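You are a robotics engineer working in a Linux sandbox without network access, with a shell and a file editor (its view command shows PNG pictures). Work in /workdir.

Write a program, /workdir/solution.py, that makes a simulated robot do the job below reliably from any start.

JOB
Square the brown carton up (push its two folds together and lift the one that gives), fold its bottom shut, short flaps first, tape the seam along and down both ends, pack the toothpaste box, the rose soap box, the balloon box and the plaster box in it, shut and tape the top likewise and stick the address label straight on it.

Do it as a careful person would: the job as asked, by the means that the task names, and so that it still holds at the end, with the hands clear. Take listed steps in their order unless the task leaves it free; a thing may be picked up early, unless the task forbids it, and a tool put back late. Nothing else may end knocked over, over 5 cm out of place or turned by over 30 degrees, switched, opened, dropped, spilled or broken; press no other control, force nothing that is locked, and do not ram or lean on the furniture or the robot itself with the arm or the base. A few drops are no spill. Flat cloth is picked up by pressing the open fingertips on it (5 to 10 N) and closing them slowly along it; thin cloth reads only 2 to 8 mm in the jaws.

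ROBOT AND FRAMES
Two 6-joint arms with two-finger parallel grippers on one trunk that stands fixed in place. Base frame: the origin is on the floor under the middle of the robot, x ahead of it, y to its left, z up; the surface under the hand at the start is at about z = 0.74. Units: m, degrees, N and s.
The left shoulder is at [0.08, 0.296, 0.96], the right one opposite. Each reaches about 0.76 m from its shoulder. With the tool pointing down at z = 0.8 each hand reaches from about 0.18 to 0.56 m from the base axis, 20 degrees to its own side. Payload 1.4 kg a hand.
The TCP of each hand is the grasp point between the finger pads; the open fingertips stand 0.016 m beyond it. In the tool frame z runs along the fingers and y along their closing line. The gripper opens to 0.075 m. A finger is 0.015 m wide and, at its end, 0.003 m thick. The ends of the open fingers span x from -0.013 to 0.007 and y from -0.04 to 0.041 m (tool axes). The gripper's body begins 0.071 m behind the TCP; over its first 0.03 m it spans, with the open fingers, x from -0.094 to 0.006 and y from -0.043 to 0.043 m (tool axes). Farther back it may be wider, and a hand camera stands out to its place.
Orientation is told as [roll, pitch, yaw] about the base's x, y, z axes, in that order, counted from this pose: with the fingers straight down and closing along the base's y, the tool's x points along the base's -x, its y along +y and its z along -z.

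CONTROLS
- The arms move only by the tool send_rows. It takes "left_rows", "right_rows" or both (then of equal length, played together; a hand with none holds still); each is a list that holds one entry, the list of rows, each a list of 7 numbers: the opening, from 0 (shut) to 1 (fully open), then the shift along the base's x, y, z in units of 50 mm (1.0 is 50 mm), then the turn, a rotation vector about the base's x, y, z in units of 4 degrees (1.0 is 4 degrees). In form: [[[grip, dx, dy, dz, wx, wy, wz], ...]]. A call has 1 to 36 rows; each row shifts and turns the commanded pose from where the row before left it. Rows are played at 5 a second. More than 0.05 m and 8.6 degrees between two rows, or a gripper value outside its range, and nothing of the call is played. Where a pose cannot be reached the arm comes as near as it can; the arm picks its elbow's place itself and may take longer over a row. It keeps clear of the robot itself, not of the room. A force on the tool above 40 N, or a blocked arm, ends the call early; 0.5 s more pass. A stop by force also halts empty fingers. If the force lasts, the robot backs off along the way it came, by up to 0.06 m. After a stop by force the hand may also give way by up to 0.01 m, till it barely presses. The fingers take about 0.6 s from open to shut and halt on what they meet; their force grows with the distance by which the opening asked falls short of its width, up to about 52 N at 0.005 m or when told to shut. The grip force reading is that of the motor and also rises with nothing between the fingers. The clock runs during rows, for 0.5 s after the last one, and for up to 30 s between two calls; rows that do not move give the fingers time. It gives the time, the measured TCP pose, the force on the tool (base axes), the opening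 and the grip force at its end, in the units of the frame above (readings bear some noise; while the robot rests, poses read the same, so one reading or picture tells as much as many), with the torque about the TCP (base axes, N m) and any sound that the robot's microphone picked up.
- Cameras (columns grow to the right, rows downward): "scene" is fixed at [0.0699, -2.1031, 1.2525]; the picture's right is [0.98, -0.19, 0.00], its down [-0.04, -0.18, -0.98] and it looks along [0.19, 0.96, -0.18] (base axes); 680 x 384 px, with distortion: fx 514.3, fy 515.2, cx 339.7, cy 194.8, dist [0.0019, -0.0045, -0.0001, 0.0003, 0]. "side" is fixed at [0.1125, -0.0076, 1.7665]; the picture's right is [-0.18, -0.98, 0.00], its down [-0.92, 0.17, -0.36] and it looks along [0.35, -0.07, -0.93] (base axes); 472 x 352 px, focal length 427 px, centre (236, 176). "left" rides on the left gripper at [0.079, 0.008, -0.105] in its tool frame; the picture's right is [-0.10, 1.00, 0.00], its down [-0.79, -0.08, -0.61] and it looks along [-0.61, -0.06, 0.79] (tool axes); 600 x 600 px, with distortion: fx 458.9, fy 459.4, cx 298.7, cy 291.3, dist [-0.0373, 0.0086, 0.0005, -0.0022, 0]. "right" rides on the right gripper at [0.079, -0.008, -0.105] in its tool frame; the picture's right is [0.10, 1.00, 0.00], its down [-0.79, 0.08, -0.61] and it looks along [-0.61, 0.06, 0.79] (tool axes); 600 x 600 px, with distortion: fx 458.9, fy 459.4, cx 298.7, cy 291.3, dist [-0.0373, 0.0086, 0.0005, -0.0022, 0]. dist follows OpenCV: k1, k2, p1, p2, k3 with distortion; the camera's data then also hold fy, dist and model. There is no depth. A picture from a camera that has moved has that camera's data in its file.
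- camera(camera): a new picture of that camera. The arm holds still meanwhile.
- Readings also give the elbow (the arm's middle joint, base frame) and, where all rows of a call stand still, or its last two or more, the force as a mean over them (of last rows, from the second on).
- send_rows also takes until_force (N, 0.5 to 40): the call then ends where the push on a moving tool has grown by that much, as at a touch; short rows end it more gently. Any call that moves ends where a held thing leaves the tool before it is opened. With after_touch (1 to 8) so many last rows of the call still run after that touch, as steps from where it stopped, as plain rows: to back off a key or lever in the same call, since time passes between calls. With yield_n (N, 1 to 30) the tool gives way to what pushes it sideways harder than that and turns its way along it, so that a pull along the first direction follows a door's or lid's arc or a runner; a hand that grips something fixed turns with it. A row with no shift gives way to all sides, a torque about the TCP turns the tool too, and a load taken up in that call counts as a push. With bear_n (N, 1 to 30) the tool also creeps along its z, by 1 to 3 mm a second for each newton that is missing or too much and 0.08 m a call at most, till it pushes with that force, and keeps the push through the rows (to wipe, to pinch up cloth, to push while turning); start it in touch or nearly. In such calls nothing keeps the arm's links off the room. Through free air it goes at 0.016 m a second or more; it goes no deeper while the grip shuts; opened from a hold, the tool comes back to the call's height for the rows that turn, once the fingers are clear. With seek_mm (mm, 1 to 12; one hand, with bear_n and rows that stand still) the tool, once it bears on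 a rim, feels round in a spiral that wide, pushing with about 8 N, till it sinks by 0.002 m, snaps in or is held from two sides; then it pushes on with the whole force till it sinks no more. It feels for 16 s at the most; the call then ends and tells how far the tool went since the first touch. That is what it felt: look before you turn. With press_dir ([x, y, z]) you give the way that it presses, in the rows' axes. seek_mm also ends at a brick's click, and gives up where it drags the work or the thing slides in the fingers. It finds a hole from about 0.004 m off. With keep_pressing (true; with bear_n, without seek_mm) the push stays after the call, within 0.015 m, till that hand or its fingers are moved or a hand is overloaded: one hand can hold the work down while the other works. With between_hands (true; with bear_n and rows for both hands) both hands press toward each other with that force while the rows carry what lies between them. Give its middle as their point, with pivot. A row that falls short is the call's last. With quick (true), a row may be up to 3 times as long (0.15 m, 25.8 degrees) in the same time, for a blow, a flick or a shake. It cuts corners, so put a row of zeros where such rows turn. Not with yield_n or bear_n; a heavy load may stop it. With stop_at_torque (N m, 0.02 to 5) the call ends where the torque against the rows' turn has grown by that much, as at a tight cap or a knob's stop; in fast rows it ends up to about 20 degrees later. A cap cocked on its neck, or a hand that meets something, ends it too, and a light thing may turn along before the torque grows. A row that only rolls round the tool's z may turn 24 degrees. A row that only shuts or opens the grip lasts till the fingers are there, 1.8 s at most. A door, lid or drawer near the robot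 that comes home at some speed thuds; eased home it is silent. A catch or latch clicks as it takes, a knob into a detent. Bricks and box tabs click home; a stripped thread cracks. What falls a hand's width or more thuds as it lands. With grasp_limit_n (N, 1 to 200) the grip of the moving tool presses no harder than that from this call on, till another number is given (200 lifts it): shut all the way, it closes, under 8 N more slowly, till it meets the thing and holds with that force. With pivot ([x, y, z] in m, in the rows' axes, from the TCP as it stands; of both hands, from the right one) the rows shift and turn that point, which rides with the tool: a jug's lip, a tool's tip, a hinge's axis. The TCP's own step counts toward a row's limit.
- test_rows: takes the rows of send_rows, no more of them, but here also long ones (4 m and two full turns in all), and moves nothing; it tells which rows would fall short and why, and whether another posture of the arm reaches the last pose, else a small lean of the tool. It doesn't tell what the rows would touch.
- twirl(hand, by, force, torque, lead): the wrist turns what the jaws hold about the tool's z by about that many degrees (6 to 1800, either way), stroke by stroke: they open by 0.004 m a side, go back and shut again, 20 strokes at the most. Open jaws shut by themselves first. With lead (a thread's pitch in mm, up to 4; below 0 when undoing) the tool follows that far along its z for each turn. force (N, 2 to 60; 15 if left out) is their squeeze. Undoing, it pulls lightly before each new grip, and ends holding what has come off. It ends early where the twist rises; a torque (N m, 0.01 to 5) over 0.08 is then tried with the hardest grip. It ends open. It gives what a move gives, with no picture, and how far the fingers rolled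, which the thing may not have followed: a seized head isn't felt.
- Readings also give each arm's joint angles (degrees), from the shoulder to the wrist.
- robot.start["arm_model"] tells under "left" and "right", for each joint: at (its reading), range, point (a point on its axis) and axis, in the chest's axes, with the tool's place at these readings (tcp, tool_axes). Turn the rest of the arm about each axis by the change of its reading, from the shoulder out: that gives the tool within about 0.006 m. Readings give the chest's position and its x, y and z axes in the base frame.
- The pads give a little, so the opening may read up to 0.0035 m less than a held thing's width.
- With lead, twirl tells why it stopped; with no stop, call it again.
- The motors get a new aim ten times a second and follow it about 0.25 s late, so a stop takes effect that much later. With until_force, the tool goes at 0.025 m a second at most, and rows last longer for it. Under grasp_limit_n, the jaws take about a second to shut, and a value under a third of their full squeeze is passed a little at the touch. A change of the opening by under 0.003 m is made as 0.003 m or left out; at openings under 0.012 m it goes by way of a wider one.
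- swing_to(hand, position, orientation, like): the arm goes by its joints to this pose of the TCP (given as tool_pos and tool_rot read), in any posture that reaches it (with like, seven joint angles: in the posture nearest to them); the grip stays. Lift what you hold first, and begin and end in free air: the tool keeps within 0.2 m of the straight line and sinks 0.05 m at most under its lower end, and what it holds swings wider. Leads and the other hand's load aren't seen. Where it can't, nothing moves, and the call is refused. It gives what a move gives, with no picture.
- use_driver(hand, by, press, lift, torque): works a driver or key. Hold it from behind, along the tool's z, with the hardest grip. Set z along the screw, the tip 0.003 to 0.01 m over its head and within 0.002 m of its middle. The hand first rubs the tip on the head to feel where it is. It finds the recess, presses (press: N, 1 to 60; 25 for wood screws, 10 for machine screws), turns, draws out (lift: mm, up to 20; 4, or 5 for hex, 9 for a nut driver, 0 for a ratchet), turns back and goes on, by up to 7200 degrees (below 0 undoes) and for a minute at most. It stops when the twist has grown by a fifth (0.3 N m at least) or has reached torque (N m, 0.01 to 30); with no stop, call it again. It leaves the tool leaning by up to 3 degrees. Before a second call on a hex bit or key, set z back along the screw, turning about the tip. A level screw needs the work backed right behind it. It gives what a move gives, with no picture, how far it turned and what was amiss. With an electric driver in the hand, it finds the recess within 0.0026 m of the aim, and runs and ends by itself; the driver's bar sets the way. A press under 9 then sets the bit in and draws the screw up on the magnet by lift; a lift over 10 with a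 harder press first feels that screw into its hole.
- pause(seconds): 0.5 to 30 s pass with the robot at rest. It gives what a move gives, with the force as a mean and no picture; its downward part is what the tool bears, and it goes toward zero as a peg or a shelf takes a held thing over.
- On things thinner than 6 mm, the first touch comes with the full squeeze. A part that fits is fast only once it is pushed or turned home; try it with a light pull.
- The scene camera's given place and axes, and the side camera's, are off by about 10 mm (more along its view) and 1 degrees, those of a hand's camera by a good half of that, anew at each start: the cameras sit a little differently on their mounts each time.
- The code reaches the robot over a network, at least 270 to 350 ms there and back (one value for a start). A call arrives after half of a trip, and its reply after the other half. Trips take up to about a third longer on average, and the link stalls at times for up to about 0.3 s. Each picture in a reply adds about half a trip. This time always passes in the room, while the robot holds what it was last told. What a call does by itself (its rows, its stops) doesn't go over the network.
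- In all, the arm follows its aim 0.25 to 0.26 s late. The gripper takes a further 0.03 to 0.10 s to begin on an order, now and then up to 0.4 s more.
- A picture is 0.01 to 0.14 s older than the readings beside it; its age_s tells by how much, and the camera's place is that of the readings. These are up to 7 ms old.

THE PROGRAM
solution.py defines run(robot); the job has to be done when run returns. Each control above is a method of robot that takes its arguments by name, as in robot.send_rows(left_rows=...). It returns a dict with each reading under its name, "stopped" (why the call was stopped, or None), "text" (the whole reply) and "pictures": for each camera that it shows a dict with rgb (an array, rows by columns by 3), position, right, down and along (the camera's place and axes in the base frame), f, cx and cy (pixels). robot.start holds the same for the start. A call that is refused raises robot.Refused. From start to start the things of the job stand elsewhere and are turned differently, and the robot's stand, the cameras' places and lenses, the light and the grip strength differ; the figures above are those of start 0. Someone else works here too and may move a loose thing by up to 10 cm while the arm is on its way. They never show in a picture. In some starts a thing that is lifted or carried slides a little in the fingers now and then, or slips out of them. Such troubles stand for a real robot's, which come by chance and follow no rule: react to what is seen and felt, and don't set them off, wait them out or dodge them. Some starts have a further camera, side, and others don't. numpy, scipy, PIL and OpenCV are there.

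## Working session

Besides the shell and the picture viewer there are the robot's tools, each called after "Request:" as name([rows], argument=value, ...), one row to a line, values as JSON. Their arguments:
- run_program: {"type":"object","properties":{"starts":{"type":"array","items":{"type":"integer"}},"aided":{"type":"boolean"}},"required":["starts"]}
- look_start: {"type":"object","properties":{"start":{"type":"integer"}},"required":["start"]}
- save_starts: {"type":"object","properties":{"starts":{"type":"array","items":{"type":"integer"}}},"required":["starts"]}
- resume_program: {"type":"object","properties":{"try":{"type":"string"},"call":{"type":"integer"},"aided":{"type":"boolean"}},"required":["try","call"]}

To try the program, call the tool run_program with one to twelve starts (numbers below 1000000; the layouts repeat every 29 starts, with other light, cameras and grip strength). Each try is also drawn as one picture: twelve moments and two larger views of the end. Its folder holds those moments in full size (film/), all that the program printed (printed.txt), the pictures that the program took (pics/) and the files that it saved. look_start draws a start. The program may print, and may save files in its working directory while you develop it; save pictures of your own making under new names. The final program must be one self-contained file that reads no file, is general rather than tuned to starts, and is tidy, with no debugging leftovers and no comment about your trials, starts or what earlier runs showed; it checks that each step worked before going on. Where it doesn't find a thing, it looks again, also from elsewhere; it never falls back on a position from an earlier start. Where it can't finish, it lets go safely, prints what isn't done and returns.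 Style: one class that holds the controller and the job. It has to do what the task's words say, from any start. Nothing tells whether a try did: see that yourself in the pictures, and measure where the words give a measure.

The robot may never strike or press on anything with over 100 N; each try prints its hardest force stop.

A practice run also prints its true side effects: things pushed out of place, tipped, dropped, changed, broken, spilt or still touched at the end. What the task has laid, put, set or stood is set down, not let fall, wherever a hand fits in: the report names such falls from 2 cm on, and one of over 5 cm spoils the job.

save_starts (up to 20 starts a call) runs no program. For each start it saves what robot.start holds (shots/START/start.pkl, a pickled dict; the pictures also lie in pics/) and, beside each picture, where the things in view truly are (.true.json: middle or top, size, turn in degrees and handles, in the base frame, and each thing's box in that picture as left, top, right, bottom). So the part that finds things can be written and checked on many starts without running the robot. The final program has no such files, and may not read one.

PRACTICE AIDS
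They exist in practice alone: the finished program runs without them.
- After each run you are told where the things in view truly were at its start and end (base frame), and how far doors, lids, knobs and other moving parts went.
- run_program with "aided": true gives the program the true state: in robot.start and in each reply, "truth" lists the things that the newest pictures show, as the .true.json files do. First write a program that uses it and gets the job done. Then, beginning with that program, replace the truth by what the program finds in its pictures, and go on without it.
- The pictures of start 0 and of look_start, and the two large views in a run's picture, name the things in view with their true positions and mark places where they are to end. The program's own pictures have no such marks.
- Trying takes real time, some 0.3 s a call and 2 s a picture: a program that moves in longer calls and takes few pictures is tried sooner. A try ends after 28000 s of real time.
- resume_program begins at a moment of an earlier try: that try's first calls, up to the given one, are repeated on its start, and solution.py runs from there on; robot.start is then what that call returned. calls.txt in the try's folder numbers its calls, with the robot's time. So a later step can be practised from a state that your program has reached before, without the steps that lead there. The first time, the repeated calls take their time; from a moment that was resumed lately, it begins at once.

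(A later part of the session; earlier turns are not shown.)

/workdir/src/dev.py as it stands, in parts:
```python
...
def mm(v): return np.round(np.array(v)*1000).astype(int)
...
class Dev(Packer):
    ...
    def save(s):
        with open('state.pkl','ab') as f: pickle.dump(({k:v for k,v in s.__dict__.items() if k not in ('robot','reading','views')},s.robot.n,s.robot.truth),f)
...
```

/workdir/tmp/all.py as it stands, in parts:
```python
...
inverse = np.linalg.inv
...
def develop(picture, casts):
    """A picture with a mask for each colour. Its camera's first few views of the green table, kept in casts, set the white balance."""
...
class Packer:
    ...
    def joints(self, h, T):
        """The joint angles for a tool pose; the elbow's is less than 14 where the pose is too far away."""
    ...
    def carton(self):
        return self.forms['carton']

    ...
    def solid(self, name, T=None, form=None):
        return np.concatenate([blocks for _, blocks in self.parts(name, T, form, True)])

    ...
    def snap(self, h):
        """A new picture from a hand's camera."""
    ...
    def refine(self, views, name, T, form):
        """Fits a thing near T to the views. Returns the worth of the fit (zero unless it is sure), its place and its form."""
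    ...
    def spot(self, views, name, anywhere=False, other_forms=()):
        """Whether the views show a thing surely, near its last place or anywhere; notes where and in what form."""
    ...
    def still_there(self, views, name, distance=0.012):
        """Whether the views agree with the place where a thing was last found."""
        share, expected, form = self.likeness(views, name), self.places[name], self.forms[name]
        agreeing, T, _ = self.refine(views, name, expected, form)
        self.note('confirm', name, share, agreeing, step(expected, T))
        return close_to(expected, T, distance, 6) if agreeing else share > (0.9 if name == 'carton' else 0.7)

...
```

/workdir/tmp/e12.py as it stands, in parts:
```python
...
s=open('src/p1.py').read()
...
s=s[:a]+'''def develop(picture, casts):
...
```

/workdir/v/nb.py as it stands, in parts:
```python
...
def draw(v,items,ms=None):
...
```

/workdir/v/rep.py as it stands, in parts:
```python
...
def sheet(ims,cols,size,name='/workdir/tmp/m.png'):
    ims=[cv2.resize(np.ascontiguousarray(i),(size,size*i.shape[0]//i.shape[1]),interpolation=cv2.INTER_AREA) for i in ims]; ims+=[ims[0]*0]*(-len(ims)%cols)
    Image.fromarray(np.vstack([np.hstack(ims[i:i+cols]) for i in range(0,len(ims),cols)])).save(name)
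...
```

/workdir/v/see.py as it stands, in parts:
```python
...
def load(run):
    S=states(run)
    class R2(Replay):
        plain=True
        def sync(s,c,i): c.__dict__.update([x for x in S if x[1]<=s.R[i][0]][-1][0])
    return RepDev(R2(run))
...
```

```bash
cd /workdir && cp old/final_101.py solution.py; for k in 1022 1021; do echo "#### $k"; sed -n '/== 4/,$p' runs/102_start$k/log.txt | grep -v "roll\|drag\| tip" | cut -c1-170; done; echo; grep -h "confirm carton" runs/09[5-9]_start*/log.txt runs/100_start*/log.txt | awk '{print $4,$5,$6,$7,$8,$9,$10}' | awk '$2==0 || 1' | sort -n | head -25
```

```text
#### 1022
== 4 fold the bottom shut #127 t306
   #131 carton [412 -73] -3 err [-11   6]0.2 sd 0.3 0.1 n 426 ev 1.00
     form -1 [-2  0  0  0] bbf:-1 fbf:0 ftf:1 lbf:0 rbf:-0 rtf:-0 rw:91
   #134 carton [412 -73] -3 err [-11   6]0.3 sd 2.1 0.1 n 118 ev 1.00
   #134 confirm carton 0.99 0.0 [0 0] 0.1
   #143 carton [ 454 -110] -2 err [-10   6]0.5 sd 0.3 0.1 n 344 ev 1.00
     form -1 [-2  0  1  0] bbf:-1 fbf:0 lbf:0 ltf:-0 rbf:-0 rtf:-0 rw:90
   #147 carton [ 453 -109] -2 err [-11   7]0.0 sd 1.6 0.2 n 158 ev 1.00
   #147 confirm carton 1.00 156.9813945959255 [-1  1] -0.5
   #178 carton [ 452 -110] 4 err [-13   8]0.6 sd 0.3 0.2 n 268 ev 0.99
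   #178 carton [ 455 -111] 2 err [-9  7]-1.1 sd 0.4 0.3 n 172 ev 0.91
   #178 carton [ 455 -109] 2 err [-9  8]-1.0 sd 0.4 0.3 n 182 ev 0.94
   #178 carton [ 455 -109] 2 err [-9  8]-1.0 sd 0.4 0.3 n 181 ev 0.95
   #178 carton [ 452 -109] 4 err [-13   8]0.4 sd 0.3 0.2 n 227 ev 0.98
   #178 carton [ 452 -110] 4 err [-13   8]0.6 sd 0.3 0.2 n 267 ev 0.99
   #178 carton [ 451 -109] 4 err [-13   8]0.7 sd 0.3 0.2 n 194 ev 0.97
     form 1 [47 86 53 87] bbf:48 btf:-0 fbf:53 lbf:88 ltf:-0 rbf:88 rw:89
== 5 tape the bottom #178 t428
   #180 tape gun [ 361 -542] 39 err [-10   2]0.3 sd 0.3 0.2 n 138 ev 0.91
   #184 carton [ 456 -111] 4 err [-9  6]0.8 sd 0.2 0.2 n 459 ev 1.00
   #184 carton [ 456 -111] 4 err [-8  6]0.6 sd 0.3 0.2 n 260 ev 0.99
   #184 carton [ 456 -111] 4 err [-9  6]0.9 sd 0.3 0.2 n 290 ev 0.99
   #184 carton [ 456 -111] 4 err [-9  6]0.9 sd 0.3 0.2 n 295 ev 0.99
   #184 carton [ 456 -111] 4 err [-9  6]0.9 sd 0.3 0.2 n 328 ev 0.99
   #184 carton [ 456 -111] 4 err [-9  6]0.8 sd 0.2 0.2 n 463 ev 1.00
   #184 carton [ 456 -111] 5 err [-9  6]1.0 sd 0.3 0.2 n 362 ev 1.00
     form 1 [48 86 52 83] bbf:48 fbf:53 ftf:2 lbf:88 rbf:88 rtf:-0 rw:89
   #188 carton [ 456 -119] 4 err [-9 -1]0.7 sd 2.2 0.2 n 205 ev 0.99
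   #188 confirm carton 0.99 0.0 [ 0 -7] -0.1
   !! #192 reach left -15 [ 453  -44 1022] [ 36  57  11  86  64 -43]
   !! #192 reach right -5 [ 467 -202 1022] [  5  36  49  95  55 -89]
   #197 carton [ 459 -121] 5 err [-10   5]0.3 sd 0.5 0.1 n 439 ev 1.00
   #197 carton [ 460 -120] 5 err [-10   5]0.3 sd 0.6 0.2 n 185 ev 0.96
   #197 carton [ 460 -120] 5 err [-10   5]0.3 sd 0.5 0.2 n 204 ev 0.97
   #197 carton [ 459 -120] 5 err [-10   6]0.3 sd 0.5 0.2 n 284 ev 0.99
   #197 carton [ 459 -121] 5 err [-10   5]0.3 sd 0.5 0.1 n 358 ev 1.00
   #197 carton [ 459 -121] 5 err [-10   5]0.3 sd 0.5 0.1 n 437 ev 1.00
   #197 carton [ 459 -120] 5 err [-10   6]0.3 sd 0.5 0.1 n 348 ev 1.00
     form -0 [52 86 53 83] bbf:52 fbf:53 ftf:0 lbf:88 rbf:88 rtf:-0 rw:90
   #200 tape gun [ 362 -540] 40 err [-9  4]0.6 sd 0.4 0.3 n 20 ev 1.00
   #200 confirm tape gun 0.98 20.0 [1 2] 0.2
   #207 carton [ 459 -118] 5 err [-11   7]0.5 sd 1.1 0.2 n 220 ev 1.00
   #207 gauge [ 0 -2  3] [-5.2 -1.3 -0.9] n 186 ev 0.95
   #213 cross 86 [ 0. 40. 30. 15.] 24
   #242 carton [ 459 -123] 4 err [-9  7]0.5 sd 0.8 0.2 n 241 ev 1.00
   #242 gauge [ 3  0 -1] [0. 0. 0.] n 28 ev 0.72
   #268 tape gun [ 365 -536] 38 err [-9  5]0.6 sd 0.3 0.2 n 125 ev 0.85
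   #272 carton [ 465 -127] 3 err [-11   7]0.3 sd 0.3 0.1 n 367 ev 1.00
   #272 carton [ 465 -127] 3 err [-11   7]0.3 sd 0.4 0.1 n 205 ev 0.97
   #272 carton [ 465 -127] 3 err [-11   7]0.3 sd 0.4 0.1 n 233 ev 0.98
   #272 carton [ 465 -127] 3 err [-11   7]0.2 sd 0.4 0.1 n 303 ev 0.99
   #272 carton [ 465 -127] 3 err [-11   7]0.2 sd 0.4 0.1 n 347 ev 0.99
   #272 carton [ 465 -127] 3 err [-11   7]0.3 sd 0.4 0.1 n 404 ev 1.00
   #272 carton [ 465 -127] 3 err [-11   7]0.3 sd 0.3 0.1 n 368 ev 1.00
     form -0 [90 90 90 90] bbf:90 fbf:90 ftf:-1 lbf:90 rbf:90 rtf:-0 rw:90
   #274 tape left [ 54  54  50  41  37  34 173 163 161]
   #276 tape right [124 124 125 126 122 116  55  51  48]
done
#### 1021
== 4 fold the bottom shut #127 t309
   #131 carton [412 -76] -2 err [0 5]0.1 sd 0.3 0.1 n 412 ev 0.99
     form -0 [-2  1 -1 -2] bbf:-2 fbf:0 lbf:0 ltf:0 rbf:-0 rtf:0 rw:90
   #134 carton [412 -76] -2 err [-1  5]-0.0 sd 2.1 0.1 n 108 ev 1.00
   #134 confirm carton 0.99 0.0 [ 0 -1] -0.1
   #143 carton [ 454 -108] -2 err [0 4]0.5 sd 0.2 0.1 n 465 ev 1.00
     form 0 [-3  1 -1 -1] bbf:-2 fbf:-0 ftf:1 lbf:0 ltf:0 rbf:-0 rw:90
   #147 carton [ 452 -110] -2 err [-2  2]0.3 sd 1.0 0.1 n 166 ev 1.00
   #147 confirm carton 0.99 165.60096168274956 [-2 -2] -0.3
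   #178 carton [ 453 -108] 2 err [-2  3]-0.1 sd 0.4 0.1 n 563 ev 1.00
   #178 carton [ 453 -108] 2 err [-2  3]-0.0 sd 0.5 0.2 n 325 ev 0.94
   #178 carton [ 453 -108] 2 err [-2  3]-0.0 sd 0.5 0.2 n 338 ev 0.95
   #178 carton [ 453 -108] 2 err [-2  3]-0.1 sd 0.5 0.1 n 401 ev 0.98
   #178 carton [ 453 -108] 2 err [-2  3]-0.1 sd 0.4 0.1 n 469 ev 0.99
   #178 carton [ 453 -108] 2 err [-2  3]-0.1 sd 0.4 0.1 n 573 ev 1.00
   #178 carton [ 453 -108] 2 err [-2  3]-0.1 sd 0.5 0.1 n 478 ev 0.99
     form 1 [49 87 52 87] bbf:49 fbf:53 ftf:2 lbf:88 rbf:88 rtf:0 rw:89
== 5 tape the bottom #178 t435
   #180 tape gun [ 321 -480] 39 err [-1  3]-0.7 sd 0.3 0.3 n 103 ev 0.97
   #184 carton [ 453 -107] 2 err [-2  4]0.2 sd 0.3 0.1 n 399 ev 1.00
   #184 carton [ 456 -108] 1 err [1 3]-0.9 sd 0.4 0.3 n 165 ev 0.69
   #184 carton [ 454 -108] 1 err [0 3]-0.3 sd 0.6 0.3 n 196 ev 0.79
   #184 carton [ 453 -107] 2 err [-2  4]0.1 sd 0.3 0.1 n 370 ev 0.92
   #184 carton [ 453 -107] 2 err [-2  4]0.2 sd 0.3 0.1 n 384 ev 0.99
   #184 carton [ 453 -107] 2 err [-2  4]0.2 sd 0.3 0.1 n 401 ev 1.00
   #184 carton [ 453 -107] 2 err [-1  4]0.1 sd 0.3 0.1 n 339 ev 0.97
     form 1 [49 87 53 87] bbf:49 fbf:53 ftf:2 lbf:88 rbf:88 rtf:0 rw:89
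   #189 carton [ 453 -110] 1 err [-1  1]-0.2 sd 1.0 0.1 n 289 ev 1.00
   #189 confirm carton 1.00 289.0 [ 0 -3] -0.4
   !! #193 reach left -14 [ 453  -44 1022] [ 36  57  12  85  64 -43]
   !! #193 reach right -7 [ 467 -202 1022] [  5  37  48  95  55 -90]
   #198 carton [ 462 -122] 5 err [-1  3]0.2 sd 0.3 0.1 n 456 ev 1.00
   #198 carton [ 462 -122] 5 err [-1  3]0.3 sd 0.4 0.2 n 253 ev 0.75
   #198 carton [ 462 -122] 5 err [-1  3]0.2 sd 0.3 0.2 n 279 ev 0.83
   #198 carton [ 462 -122] 5 err [0 3]0.5 sd 0.3 0.1 n 356 ev 0.92
   #198 carton [ 462 -122] 5 err [-1  3]0.5 sd 0.3 0.1 n 429 ev 0.99
   #198 carton [ 462 -122] 5 err [-1  3]0.2 sd 0.3 0.1 n 456 ev 1.00
   #198 carton [ 462 -122] 5 err [0 3]0.4 sd 0.3 0.1 n 375 ev 0.99
     form 1 [52 87 51 87] bbf:52 fbf:53 ftf:-0 lbf:88 ltf:0 rbf:88 rw:90
   #202 tape gun [ 323 -480] 40 err [1 3]0.3 sd 0.4 0.3 n 21 ev 1.00
   #202 confirm tape gun 1.00 21.0 [ 2 -1] 1.0
   #209 carton [ 462 -124] 4 err [0 2]0.0 sd 1.0 0.2 n 214 ev 1.00
   #209 gauge [-4 -2  2] [-0.7 -2.5 -0.6] n 54 ev 0.78
   #215 cross 86 [ 0. 40. 45. 15.] 25
   #244 carton [ 462 -124] 5 err [1 3]1.3 sd 0.6 0.2 n 245 ev 0.99
   #244 gauge [ 8 -1  1] [ 0.1 -0.  -0.9] n 53 ev 0.72
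   #270 tape gun [ 324 -485] 40 err [0 4]0.3 sd 0.4 0.2 n 102 ev 0.89
   #274 carton [ 465 -123] 5 err [1 5]0.0 sd 0.3 0.1 n 444 ev 1.00
   #274 carton [ 464 -123] 5 err [0 6]-0.1 sd 0.4 0.2 n 234 ev 0.72
   #274 carton [ 464 -124] 5 err [0 4]0.0 sd 0.4 0.2 n 267 ev 0.84
   #274 carton [ 464 -124] 5 err [0 4]0.2 sd 0.4 0.1 n 341 ev 0.94
   #274 carton [ 464 -123] 5 err [0 6]0.1 sd 0.4 0.1 n 331 ev 0.97
   #274 carton [ 464 -123] 5 err [0 6]0.0 sd 0.4 0.1 n 398 ev 0.97
   #274 carton [ 465 -123] 5 err [1 5]0.0 sd 0.3 0.1 n 444 ev 1.00
     form 0 [90 90 90 90] bbf:90 fbf:90 ftf:-0 lbf:90 ltf:0 rbf:90 rw:90
   #276 tape left [ 89  92  98 103 109 112 163 169 176]
   #278 tape right [124 124 132 127 132 121  73  63  57]
done

0.84 0.0 [14 3] 0.3  
0.86 65.56688634524222 [20 -3] -0.1  
0.87 0.0 [-7 -2] 9.8  
0.90 58.17019599953054 [10 1] 0.3  
0.94 75.88601426425623 [15 -1] 0.6  
0.95 0.0 [-1 2] 1.3  
0.95 0.0 [2 2] 0.0  
0.95 0.0 [5 5] -0.5  
0.96 0.0 [ 2 -3] 0.4 
0.96 0.0 [ 4 -2] -0.6 
0.96 0.0 [-1 -1] -0.5  
0.96 0.0 [16 -5] 1.4  
0.96 124.17700211686555 [1 3] 0.3  
0.96 68.52495838287753 [-1 5] -0.5  
0.96 71.9104 [ 6 -8] 4.9 
0.97 0.0 [-1 2] 2.6  
0.97 0.0 [-2 1] 0.2  
0.97 0.0 [0 0] 0.4  
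0.97 0.0 [0 2] 0.7  
0.97 0.0 [1 1] 0.2  
0.97 0.0 [2 2] 0.4  
0.97 114.50350502105604 [ 5 -4] 3.8 
0.97 125.47445312738351 [ 2 -1] -0.3 
0.97 137.0 [0 3] 0.1  
0.97 75.82996200579667 [-1 2] 0.1  
```

```bash
cd /workdir && cat v/see.py | head -50; cat tmp/ed.py; sed -n 1,60p src/p2.py
```

```text
# python3 v/see.py RUN n... : hand pictures of those calls, with the belief drawn in and the colour classes
exec(open('/workdir/v/rep.py').read())
def load(run):
    S=states(run)
    class R2(Replay):
        plain=True
        def sync(s,c,i): c.__dict__.update([x for x in S if x[1]<=s.R[i][0]][-1][0])
    return RepDev(R2(run))
if __name__=='__main__':
    c=load(sys.argv[1]); ims=[]; ns=[int(a) for a in sys.argv[2:] if a.isdigit()]; cl='c' in sys.argv
    for i,x in enumerate(c.robot.R):
        if x[1]=='camera' and x[0] in ns:
            if x[2]['camera'] in HANDS:
                v=c.view(i); items=[c.solid(n) for n in c.places]+[c.solid(k.name,c.tool(h)@k.pose) for h,k in c.held.items() if k and k.name!='label']
                ims+=[draw(v,items)]+[classes(v)]*cl
            else:
                im=c.robot.picture(i)['pictures'][x[2]['camera']]['rgb']; s=max(im.shape); ims.append(np.pad(im,((0,s-im.shape[0]),(0,s-im.shape[1]),(0,0))))
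    sheet(ims,min(len(ims),4 if len(ims)!=6 else 3),500 if len(ims)<4 else 380)
def sub(f,*pairs):
    s=open('/workdir/'+f).read()
    for a,b in zip(pairs[::2],pairs[1::2]):
        assert s.count(a)==1,(f,a,s.count(a)); s=s.replace(a,b)
    open('/workdir/'+f,'w').write(s)
def between(f,a,b,new):
    s=open('/workdir/'+f).read(); i=s.index(a); j=s.index(b,i) if b else len(s); open('/workdir/'+f,'w').write(s[:i]+new+s[j:])
class Packer:
    def __init__(self, robot):
        self.robot, self.reading = robot, robot.start
        self.random = np.random.default_rng(0)
        self.errors, self.offsets = np.zeros(34), {h: np.zeros(6) for h in HANDS}
        self.bases, self.mounts = {h: np.eye(4) for h in HANDS}, {h: np.eye(4) for h in HANDS}
        self.held = {h: None for h in HANDS}
        self.opening = {h: min(1.0, self.width(h) / JAW) for h in HANDS}
        self.aim, self.sent, self.lens, self.casts = {}, {}, {}, {h: [] for h in HANDS}
        self.places, self.fallen, self.jolted, self.misses = {}, set(), set(), []
        # A box's form is its length, width and height as it lies, and the gun's is its roll about its handle.
        self.forms = {'carton': SimpleNamespace(lying=True, shear=87.7, upper=np.zeros(4), lower=np.zeros(4)),
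                      'tape gun': 0, 'label': None, **{name: size for name, (_, size) in BOXES.items()}}
        self.table = SimpleNamespace(near=0.15, far=0.8, right=-0.75, left=0.75)
        self.furniture = [block(pose((0, 0, 0.8)), (0.3, 0.8, 0.18)), block(pose((0, 0, 1.2)), (0.16, 0.12, 0.8))]
        self.gun_home = self.parking = None
        self.squaring = self.bench = self.taping = self.landing = self.packing = self.finishing = None
        self.packed, self.flap_caught = {}, False
        for h in HANDS:
            self.rebase(h)

    # ---------------------------------------------------------------- kinematics

    def joints(self, h, T):
        """The joint angles for a tool pose; the elbow's is less than 14 where the pose is too far away."""
        T = inverse(self.bases[h]) @ T
        side, x, z = HANDS[h], T[:3, 0], T[:3, 2]
        wrist = T[:3, 3] - 0.1664 * z - 0.044 * x - SHOULDERS[h]
        out = level(bearing(wrist))
        pitch = wrap(bearing((z[2], z @ out)) - 90) + 90
        r, up = wrist @ out - 0.02 - 0.074 * sin(pitch), wrist[2] - 0.074 * cos(pitch)
        stretch = (r * r + up * up - 0.264 ** 2 - 0.2522 ** 2) / (2 * 0.264 * 0.2522)
        bend = np.degrees(np.arccos(np.clip(stretch, -1, 1)))
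        shoulder = bearing((up, r)) - bearing((0.264 + 0.2522 * cos(bend), 0.2522 * sin(bend)))
        x0 = cos(pitch) * out - sin(pitch) * Z
        return np.array([-side * bearing(out), shoulder, bend + 13.76 - 50 * max(0, stretch - 1), pitch - shoulder - bend - 13.76,
                         90 + side * np.degrees(np.arcsin(np.clip(z @ cross(Z, out), -1, 1))),
                         -side * bearing((x @ x0, z @ cross(x0, x)))])

    @staticmethod
    def nominal(h, q):
        """Tool pose, points on the six joint axes and those axes, for joint angles q, as the robot reckons them."""
        side, out = HANDS[h], level(-HANDS[h] * q[0])
        across, link = cross(Z, out), lambda a: sin(a) * out + cos(a) * Z
        shoulder = SHOULDERS[h] + 0.02 * out
        elbow = shoulder + 0.264 * link(q[1])
        forearm = elbow + 0.2522 * link(q[1] + q[2] - 13.76)
        ahead, x0 = link(q[1] + q[2] + q[3]), link(q[1] + q[2] + q[3] + 90)
        wrist = forearm + 0.074 * ahead
        z = sin(q[4]) * ahead - side * cos(q[4]) * across
        x = cos(q[5]) * x0 - side * sin(q[5]) * cross(z, x0)
        return (pose(wrist + 0.1664 * z + 0.044 * x, np.column_stack([x, cross(z, x), z])),
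                np.array([SHOULDERS[h], shoulder, elbow, forearm, wrist, wrist]),
                np.array([-side * Z, across, across, across, -side * x0, -side * z]))

    def chain(self, h, q):
        """The same for the arm as it is truly mounted."""
        (T, points, axes), B = self.nominal(h, q), self.bases[h]
        return B @ T, apply(B, points), axes @ B[:3, :3].T
```

```bash
cd /workdir && cat v/rep.py | head -40; cat > tmp/y1.py <<'E'
exec(open('/workdir/v/see.py').read().split("if __name__")[0])
import json
from PIL import Image
c=load('102_start1022'); R=c.robot.R
i=[k for k,x in enumerate(R) if x[0]==187][0]; c.robot.sync(c,i); c.verbose=True; c.stage=5
print(c.places['carton'][:2,3],c.carton)
class Fake:
    Refused=RuntimeError; n=0; truth={}; fresh=[]
    def camera(s,camera): return {'pictures':{camera:s.p}}
F=Fake(); c.robot=F
def view(run,name):
    h=name.split('_')[1]; j=json.load(open(f'/workdir/runs/{run}/pics/{name}.json')); j['rgb']=np.array(Image.open(f'/workdir/runs/{run}/pics/{name}.png').convert('RGB'))
    F.p=j; v=develop(j,list(c.casts[h])); T=v.camera@inverse(c.lens[h].mount)
    c.reading=dict(R[i][3]); c.reading[h+'_tool_pos']=T[:3,3]; c.reading[h+'_tool_rot']=Rotation.from_matrix(T[:3,:3]*(-1,1,-1)).as_euler('xyz',degrees=True)
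    return h,T,j
E
sed -n 60,100p src/p2.py
```

```text
# offline replay helpers: views(run) gives a Dev controller and the hand views of a recorded try
exec(open('/workdir/v/nb.py').read()); exec(open('/workdir/src/dev.py').read())
def records(run):
    R=[]
    with open(f'/workdir/runs/{run}/replies.pkl','rb') as f:
        try:
            while True: R.append(pickle.load(f))
        except EOFError: pass
    return R
def states(run):
    R=[]
    with open(f'/workdir/runs/{run}/state.pkl','rb') as f:
        try:
            while True: R.append(pickle.load(f))
        except EOFError: pass
    return R
class Replay:
    plain=True; Refused=RuntimeError
    def __init__(s,run):
        s.run=run; s.R=records(run); s.start=s.R[0][3]; s.n=0; s.truth={}; s.fresh=[]; s.files=sorted(glob.glob(f'/workdir/runs/{run}/pics/*.png'))
        for n,m,kw,r in s.R:
            for t in r.get('truth') or []: s.truth.setdefault(t['name'],t)
        s.fresh=list(s.truth)
    def picture(s,i):
        n,m,kw,r=s.R[i]; h=kw['camera']; r=dict(r); k=1-sum(1 for x in s.R[i:] if x[1]=='camera')
        fs=[f for f in s.files if not f.split('/')[-1].startswith('000_')]
        r['pictures']={h:dict(r['pictures'][h],rgb=np.array(Image.open(fs[k-1]).convert('RGB')))}; assert h in fs[k-1],(fs[k-1],h)
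        return r
class RepDev(Dev):
    def __init__(s,robot): s.held={h:None for h in HANDS}; super().__init__(robot)
    def save(s): pass
    def view(s,i):
        R=s.robot.R; s.reading=[r for n,m,kw,r in R[:i] if 'left_tool_pos' in r][-1]; s.robot.camera=lambda camera: s.robot.picture(i)
        if hasattr(s.robot,'sync'): s.robot.sync(s,i)
        v=s.snap(R[i][2]['camera']); v.n=R[i][0]; v.truth={t['name']:t for t in R[i][3].get('truth') or []}; return v
    def all_views(s): return [s.view(i) for i,x in enumerate(s.robot.R) if x[1]=='camera' and x[2]['camera'] in HANDS]
def sheet(ims,cols,size,name='/workdir/tmp/m.png'):
    ims=[cv2.resize(np.ascontiguousarray(i),(size,size*i.shape[0]//i.shape[1]),interpolation=cv2.INTER_AREA) for i in ims]; ims+=[ims[0]*0]*(-len(ims)%cols)
    Image.fromarray(np.vstack([np.hstack(ims[i:i+cols]) for i in range(0,len(ims),cols)])).save(name)
PAL={'green':(100,200,100),'white':(255,255,255),'dark':(0,0,0),'brown':(150,100,50),'orange':(255,128,0),'teal':(0,160,160),'pink':(255,100,180),'yellow':(255,255,0),'blue':(0,0,255),'black':(200,0,200)}

    def limits(self, h):
        low, high = JOINT_RANGE.T + self.offsets[h]
        return np.maximum(low, (-999, -999, 26, -999, -999, -999)), high

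    def margin(self, h, *poses):
        """The least distance of any joint from its limits in these poses; negative where one is out of reach."""
        (low, high), q = self.limits(h), np.array([self.joints(h, T) for T in poses])
        return min((q - low).min(), (high - q).min())

    def reachable(self, h, T):
        """The joint angles for T, or for the nearest pose that the arm can take; the place counts most."""
        q, (low, high) = self.joints(h, T), self.limits(h)
        if min((q - low).min(), (high - q).min()) >= 1.5:
            return q

        def miss(angles):
            shift, spin = step(self.chain(h, angles)[0], T)
            return np.r_[1500 * shift, spin]
        return least_squares(miss, np.clip(q, low + 1.6, high - 1.6), bounds=(low + 1.5, high - 1.5), max_nfev=25).x

    def weights(self, h, q):
        """The torques that the arm's own weight and that of its load put on the joints."""
        T, points, axes = self.chain(h, q)
        torque = lambda at, weight: cross(axes, at - points)[:, 2] * -weight
        own = torque(apply(T, (-0.035, 0, -0.11)), 7.8)
        for k, weight in ((1, 14.7), (2, 9.8), (3, 3.9)):
            own += torque((points[k] + points[k + 1]) / 2, weight) * (np.arange(6) <= k)
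        held = self.held[h]
        return own, torque(apply(T @ held.pose, (0.02, 0, 0)), held.weight) if held else np.zeros(6)

    def motors(self, h):
        return np.delete(self.reading[h + '_joint angles'], 2)

    def tool(self, h):
        """Where the tool truly is: the motors' readings, corrected for their offsets and for the sag of the links."""
        q = self.motors(h) + self.offsets[h]
        return self.chain(h, q + LINK_SAG * sum(self.weights(h, q)))[0]

    def command(self, h, T):
        """The pose to ask of the robot for the tool to come to rest at T."""
```

```bash
cd /workdir && cat > tmp/y1.py <<'E'
exec(open('/workdir/v/see.py').read().split("if __name__")[0])
import json
from PIL import Image
def setup(run,n):
    global c,R,i,F
    c=load(run); R=c.robot.R
    i=[k for k,x in enumerate(R) if x[0]==n][0]; c.robot.sync(c,i); c.verbose=True; c.stage=5
    c.reading=dict([r for n,m,kw,r in R[:i] if 'left_tool_pos' in r][-1])
    class Fake:
        Refused=RuntimeError; n=0; truth={}; fresh=[]
        def camera(s,camera): return {'pictures':{camera:s.p}}
    F=Fake(); c.robot=F
def place(run,name):
    h=name.split('_')[1]; j=json.load(open(f'/workdir/runs/{run}/pics/{name}.json')); j['rgb']=np.array(Image.open(f'/workdir/runs/{run}/pics/{name}.png').convert('RGB'))
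    F.p=j; v=develop(j,list(c.casts[h])); T=v.camera@inverse(c.lens[h].mount)
    q=c.joints(h,c.bases[h]@T); c.reading[h+'_joint angles']=np.insert(q,2,0); return h
def view(run,name): return c.snap(place(run,name))
if __name__=='__main__':
    setup('102_start1022',187); run='101_start1022'
    for a,b,l,r in (('209_right','211_left','215_left','216_right'),('228_right','230_left','233_left','234_right'),('264_right','267_left','270_left','271_right')):
        V=[view(run,a),view(run,b)]; c.verbose=False; print(c.spot(V,'carton'),mm(c.places['carton'][:2,3]),c.carton.upper); c.verbose=True
        place(run,r); V=[view(run,l),view(run,r)]; print(c.still_there(V,'carton'))
    sheet([draw(v,[c.solid('carton')]) for v in V],2,500)
E
python3 tmp/y1.py
```

```text
True [ 449 -108] [47.  85.8 50.8 80.5]
   #0 carton [ 450 -110] 3 err ? sd 1.4 0.1 n 261 ev 0.99
   #0 confirm carton 0.99 254.6009439344835 [ 1 -1] -0.3
True
True [ 452 -110] [48.2 86.2 50.5 80.2]
   #0 carton [ 452 -133] 3 err ? sd 1.3 0.1 n 249 ev 0.98
   #0 confirm carton 0.99 240.79350970488937 [  0 -23] 0.3
False
True [ 449 -109] [48.1 88.1 52.6 81.7]
   #0 carton [ 451 -116] 3 err ? sd 2.5 0.1 n 197 ev 0.98
   #0 confirm carton 0.99 0.0 [ 2 -6] -0.3
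True
```

```bash
cd /workdir && cat > tmp/pm.py <<'E'
# python3 tmp/pm.py RUN a b [size] : sheet of the pictures numbered a..b
import sys,glob
from PIL import Image, ImageDraw
run=sys.argv[1]; a,b=int(sys.argv[2]),int(sys.argv[3]); s=int(sys.argv[4]) if len(sys.argv)>4 else 260
fs=[f for f in sorted(glob.glob(f'/workdir/runs/{run}/pics/*.png')) if a<=int(f.split('/')[-1].split('_')[0])<=b]
n=1560//s; W=Image.new('RGB',(n*s,s*((len(fs)+n-1)//n)))
for i,f in enumerate(fs):
    m=Image.open(f).convert('RGB').resize((s,s),Image.LANCZOS); ImageDraw.Draw(m).text((4,4),f.split('/')[-1][:-4],fill=(255,0,0)); W.paste(m,((i%n)*s,(i//n)*s))
W.save('/workdir/tmp/m.png')
E
python3 tmp/pm.py 101_start1021 226 345; cp tmp/m.png tmp/m1.png; python3 tmp/pm.py 101_start1025 500 626
```

```text
(no output)
```

View /workdir/tmp/m1.png

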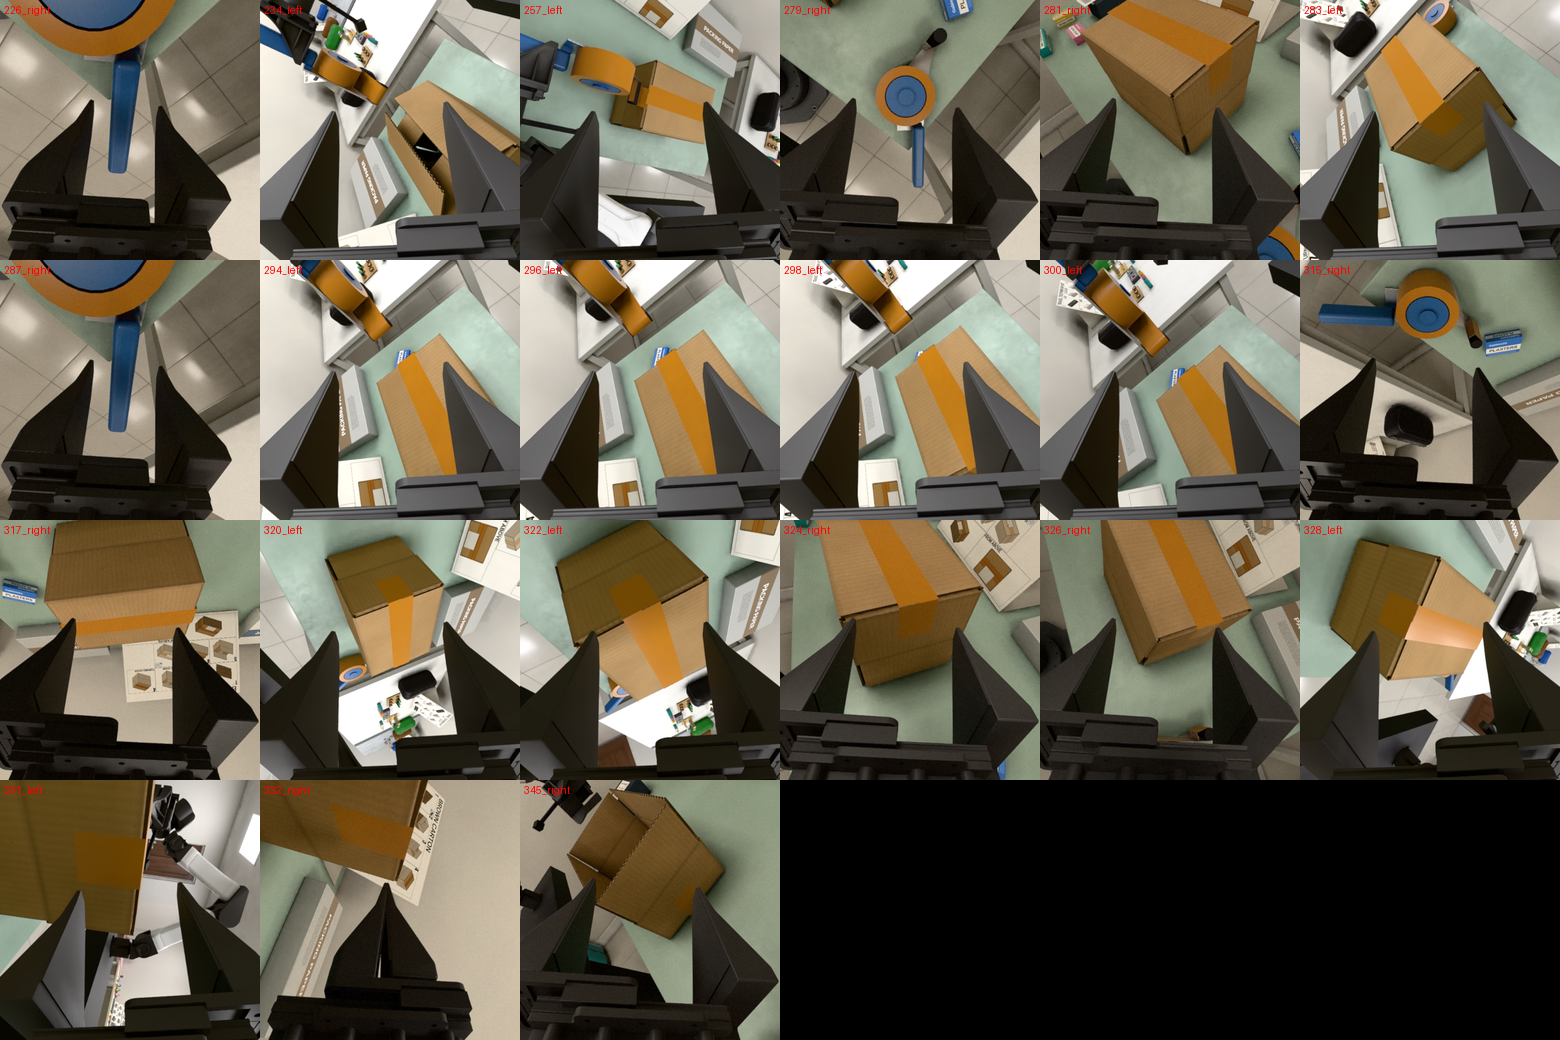

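View /workdir/tmp/m.png

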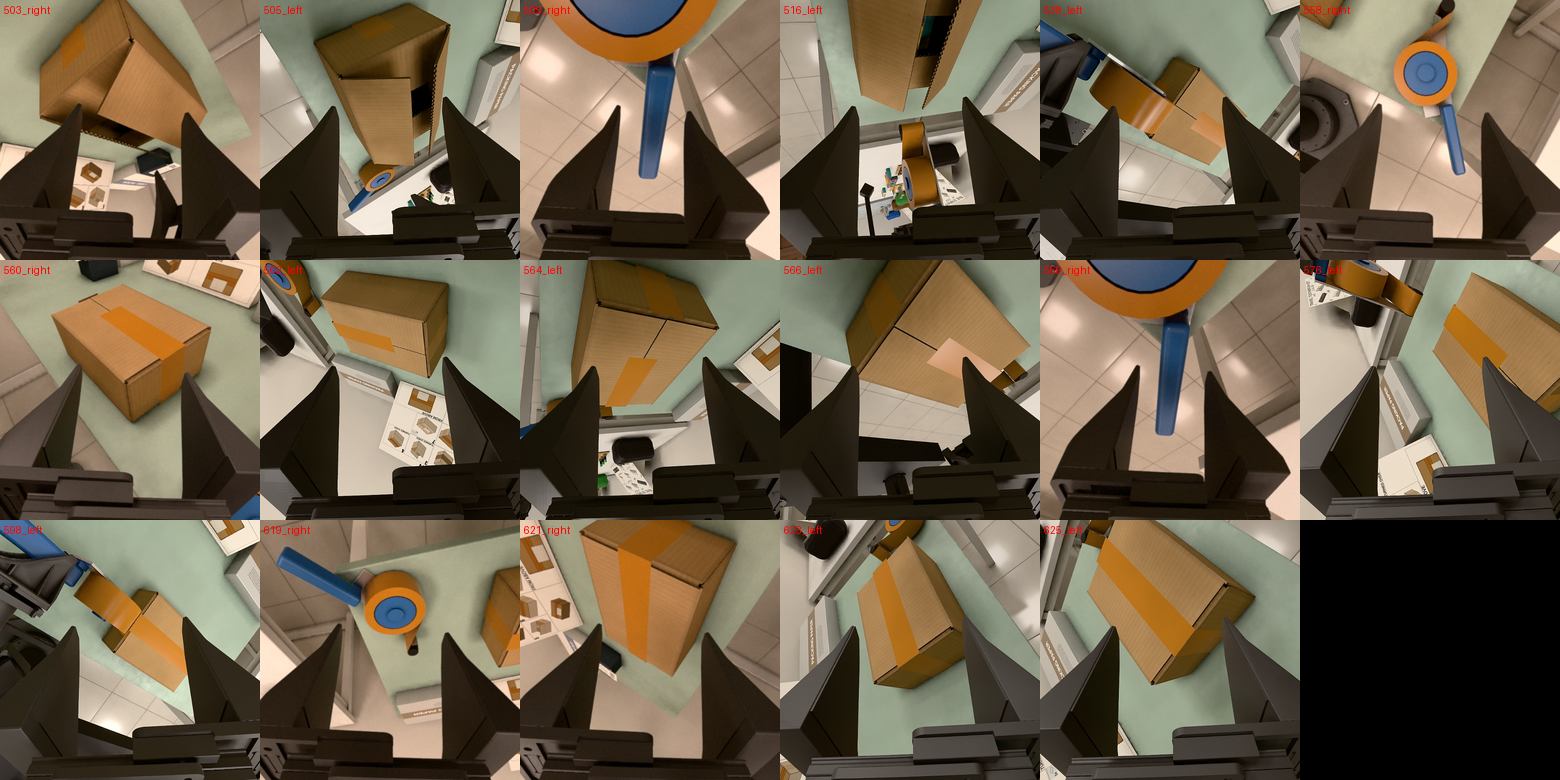

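```bash
cd /workdir && cat > tmp/lw.py <<'E'
# the last left-hand picture of the tape check of each seam (a left picture followed by one or two right pictures / label work), picked by hand geometry
import sys,glob,json,numpy as np
from PIL import Image, ImageDraw
run=sys.argv[1]; ks=sys.argv[2:]; cells=[]
for k in ks:
    fs=sorted(f for f in glob.glob(f'runs/{run}_start{k}/pics/*.json') if not f.split('/')[-1].startswith('000'))
    J=[json.load(open(f)) for f in fs]
    hits=[]
    for f,j in zip(fs,J):
        p,a=np.array(j['position']),np.array(j['along'])
        if 'left' in f and a[1]<-0.3 and -0.95<a[2]<-0.3: hits.append(f)
    # the gun's pictures from the right hand mark the ends of the taping
    print(k,[h.split('/')[-1][:3] for h in hits[-7:]])
    n=[int(f.split('/')[-1][:3]) for f in fs]
    late=[h for h in hits if int(h.split('/')[-1][:3])>n[-1]-75]
    cells+=[(k,late[i]) for i in (min(1,len(late)-1),)]
s=390; W=Image.new('RGB',(4*s,s*((len(cells)+3)//4)))
for i,(k,f) in enumerate(cells):
    m=Image.open(f[:-5]+'.png').convert('RGB').resize((s,s),Image.LANCZOS); m=m.point(lambda v:255*(v/255)**0.7); ImageDraw.Draw(m).text((4,4),k+' '+f.split('/')[-1][:-5],fill=(255,0,0)); W.paste(m,((i%4)*s,(i//4)*s))
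W.save('tmp/m.png')
E
python3 tmp/lw.py 101 1019 1020 1021 1023 1024 1025 1026 1027 1028
cat > tmp/y2.py <<'E'
exec(open('/workdir/tmp/y1.py').read().split("if __name__=='__main__':\n    setup")[0])
setup('102_start1021',270); run='101_start1021'
print(c.carton)
V=[view(run,'281_right'),view(run,'283_left')]; print(c.spot(V,'carton'),mm(c.places['carton'][:2,3]),c.carton.upper,c.carton.shear)
E
python3 tmp/y2.py; grep -n "FOLDS" src/p0.py
```

```text
1019 ['592', '602', '624', '648', '650', '656', '669']
1020 ['489', '500', '522', '546', '548', '554', '567']
1021 ['521', '532', '554', '577', '579', '586', '599']
1023 ['518', '528', '550', '576', '578', '584', '586']
1024 ['491', '501', '523', '547', '549', '556', '558']
1025 ['576', '598', '623', '625', '631', '644', '646']
1026 ['483', '489', '503', '514', '536', '562', '568']
1027 ['499', '515', '525', '547', '572', '574', '580']
1028 ['505', '518', '529', '551', '574', '576', '583']
namespace(lying=False, shear=np.float64(0.9165186265384462), upper=array([90., 90., 90., 90.]), lower=array([0., 0., 0., 0.]))
   #0 carton [ 461 -125] 4 err ? sd 0.6 0.2 n 228 ev 1.00
   #0 carton [ 462 -125] 5 err ? sd 0.6 0.2 n 196 ev 0.97
   #0 carton [ 463 -129] 5 err ? sd 0.9 0.2 n 180 ev 0.97
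   #0 carton [ 463 -129] 5 err ? sd 0.9 0.2 n 189 ev 0.98
   #0 carton [ 461 -125] 4 err ? sd 0.6 0.2 n 174 ev 0.98
   #0 carton [ 461 -125] 4 err ? sd 0.6 0.2 n 249 ev 0.99
   #0 carton [ 461 -125] 4 err ? sd 0.6 0.2 n 229 ev 1.00
True [ 461 -125] [90. 90. 90. 90.] 0.9964714080469618
49:FOLDS = [(0, 0, 0, 0), (0, 70, 0, 70), (25, 70, 0, 70), (25, 87, 53, 87), (53, 87, 53, 87), (90, 90, 90, 90)]
```

View /workdir/tmp/m.png

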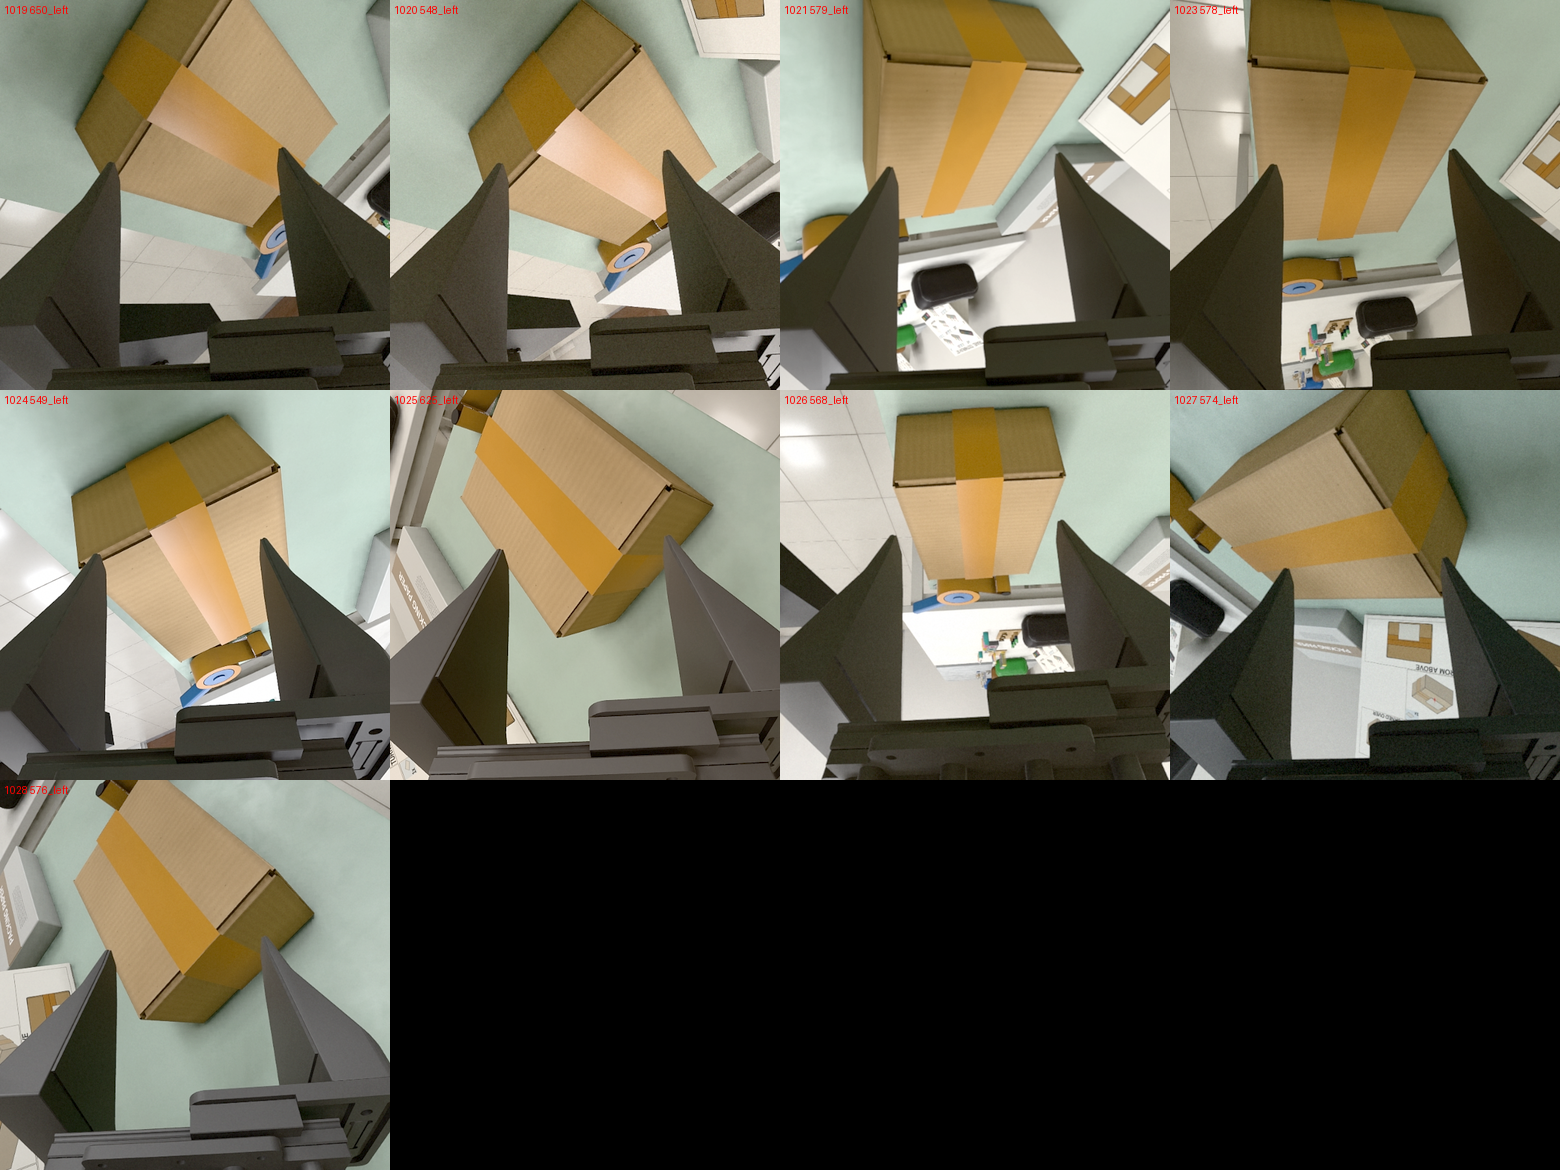

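```bash
cd /workdir; python3 - <<'E'
L=[l.split() for l in open('/workdir/runs/101_start1025/calls.txt')]
cams=[i for i,l in enumerate(L) if l[3]=='camera']
import glob
P=[f.split('/')[-1][:-4] for f in sorted(glob.glob('/workdir/runs/101_start1025/pics/*.png')) if not f.split('/')[-1].startswith('000')]
m=dict(zip(P,cams))
for a,b in (('538_left','558_right'),('598_left','619_right')):
    print(a,[(L[i][0],L[i][3][0],round(float(L[i][1])-float(L[i-1][1]),1)) for i in range(m[a],m[b]+1)])
E
grep -h "reach right" runs/100_start*/log.txt | awk '{print $5,$6,$7,$8,$9,$10,$11,$12,$13,$14,$15,$16}' | sort -n | head -12
cat > tmp/y2.py <<'E'
exec(open('/workdir/tmp/y1.py').read().split("if __name__=='__main__':\n    setup")[0])
setup('102_start1021',270); run='101_start1021'
c.verbose=False; V=[view(run,'281_right'),view(run,'283_left')]; c.spot(V,'carton'); c.verbose=True
for up in ((90,90,90,90),(88,78,89,85)):
  c.carton.upper=np.array(up,float)
  for n in ('294_left','296_left','298_left','300_left'): c.refine([view(run,n)],'carton',c.places['carton'],c.carton)
E
python3 tmp/y2.py
```

```text
538_left [('483', 'c', 0.3), ('484', 's', 4.2), ('485', 's', 2.8), ('486', 's', 1.4), ('487', 's', 1.2), ('488', 's', 2.0), ('489', 's', 1.2), ('490', 's', 1.4), ('491', 's', 2.4), ('492', 's', 1.8), ('493', 's', 5.2), ('494', 's', 2.4), ('495', 's', 9.0), ('496', 's', 2.4), ('497', 's', 1.4), ('498', 's', 2.8), ('499', 's', 1.2), ('500', 's', 1.8), ('501', 's', 2.5), ('502', 'c', 0.3)]
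598_left [('541', 'c', 0.3), ('542', 's', 4.1), ('543', 's', 2.8), ('544', 's', 1.2), ('545', 's', 1.2), ('546', 's', 1.2), ('547', 'p', 1.8), ('548', 's', 1.4), ('549', 's', 2.6), ('550', 's', 1.2), ('551', 's', 5.2), ('552', 's', 9.3), ('553', 's', 6.6), ('554', 's', 1.0), ('555', 's', 1.4), ('556', 's', 2.8), ('557', 's', 1.2), ('558', 's', 1.8), ('559', 's', 4.3), ('560', 's', 2.3), ('561', 'c', 0.3)]
-10 [380 -2 970] [ 40 51 34 92 73 -48] 
-9 [ 467 -202 1022] [ 5 39 44 97 55 -90]
-8 [ 467 -202 1022] [ 5 36 50 95 55 -90]
-7 [ 467 -202 1022] [ 5 36 51 94 55 -90]
-5 [ 467 -202 1022] [ 5 35 52 94 55 -90]
-4 [ 467 -202 1022] [ 5 35 51 94 55 -89]
   #0 carton [ 460 -127] 4 err ? sd 0.5 0.2 n 187 ev 1.00
   #0 carton [ 459 -128] 4 err ? sd 0.4 0.2 n 154 ev 1.00
   #0 carton [ 459 -127] 4 err ? sd 0.4 0.2 n 175 ev 1.00
   #0 carton [ 461 -126] 4 err ? sd 0.4 0.2 n 150 ev 1.00
   #0 carton [ 460 -126] 4 err ? sd 0.5 0.2 n 194 ev 1.00
   #0 carton [ 459 -128] 4 err ? sd 0.5 0.2 n 158 ev 1.00
   #0 carton [ 459 -127] 4 err ? sd 0.5 0.2 n 176 ev 1.00
   #0 carton [ 461 -126] 4 err ? sd 0.5 0.2 n 154 ev 1.00
```

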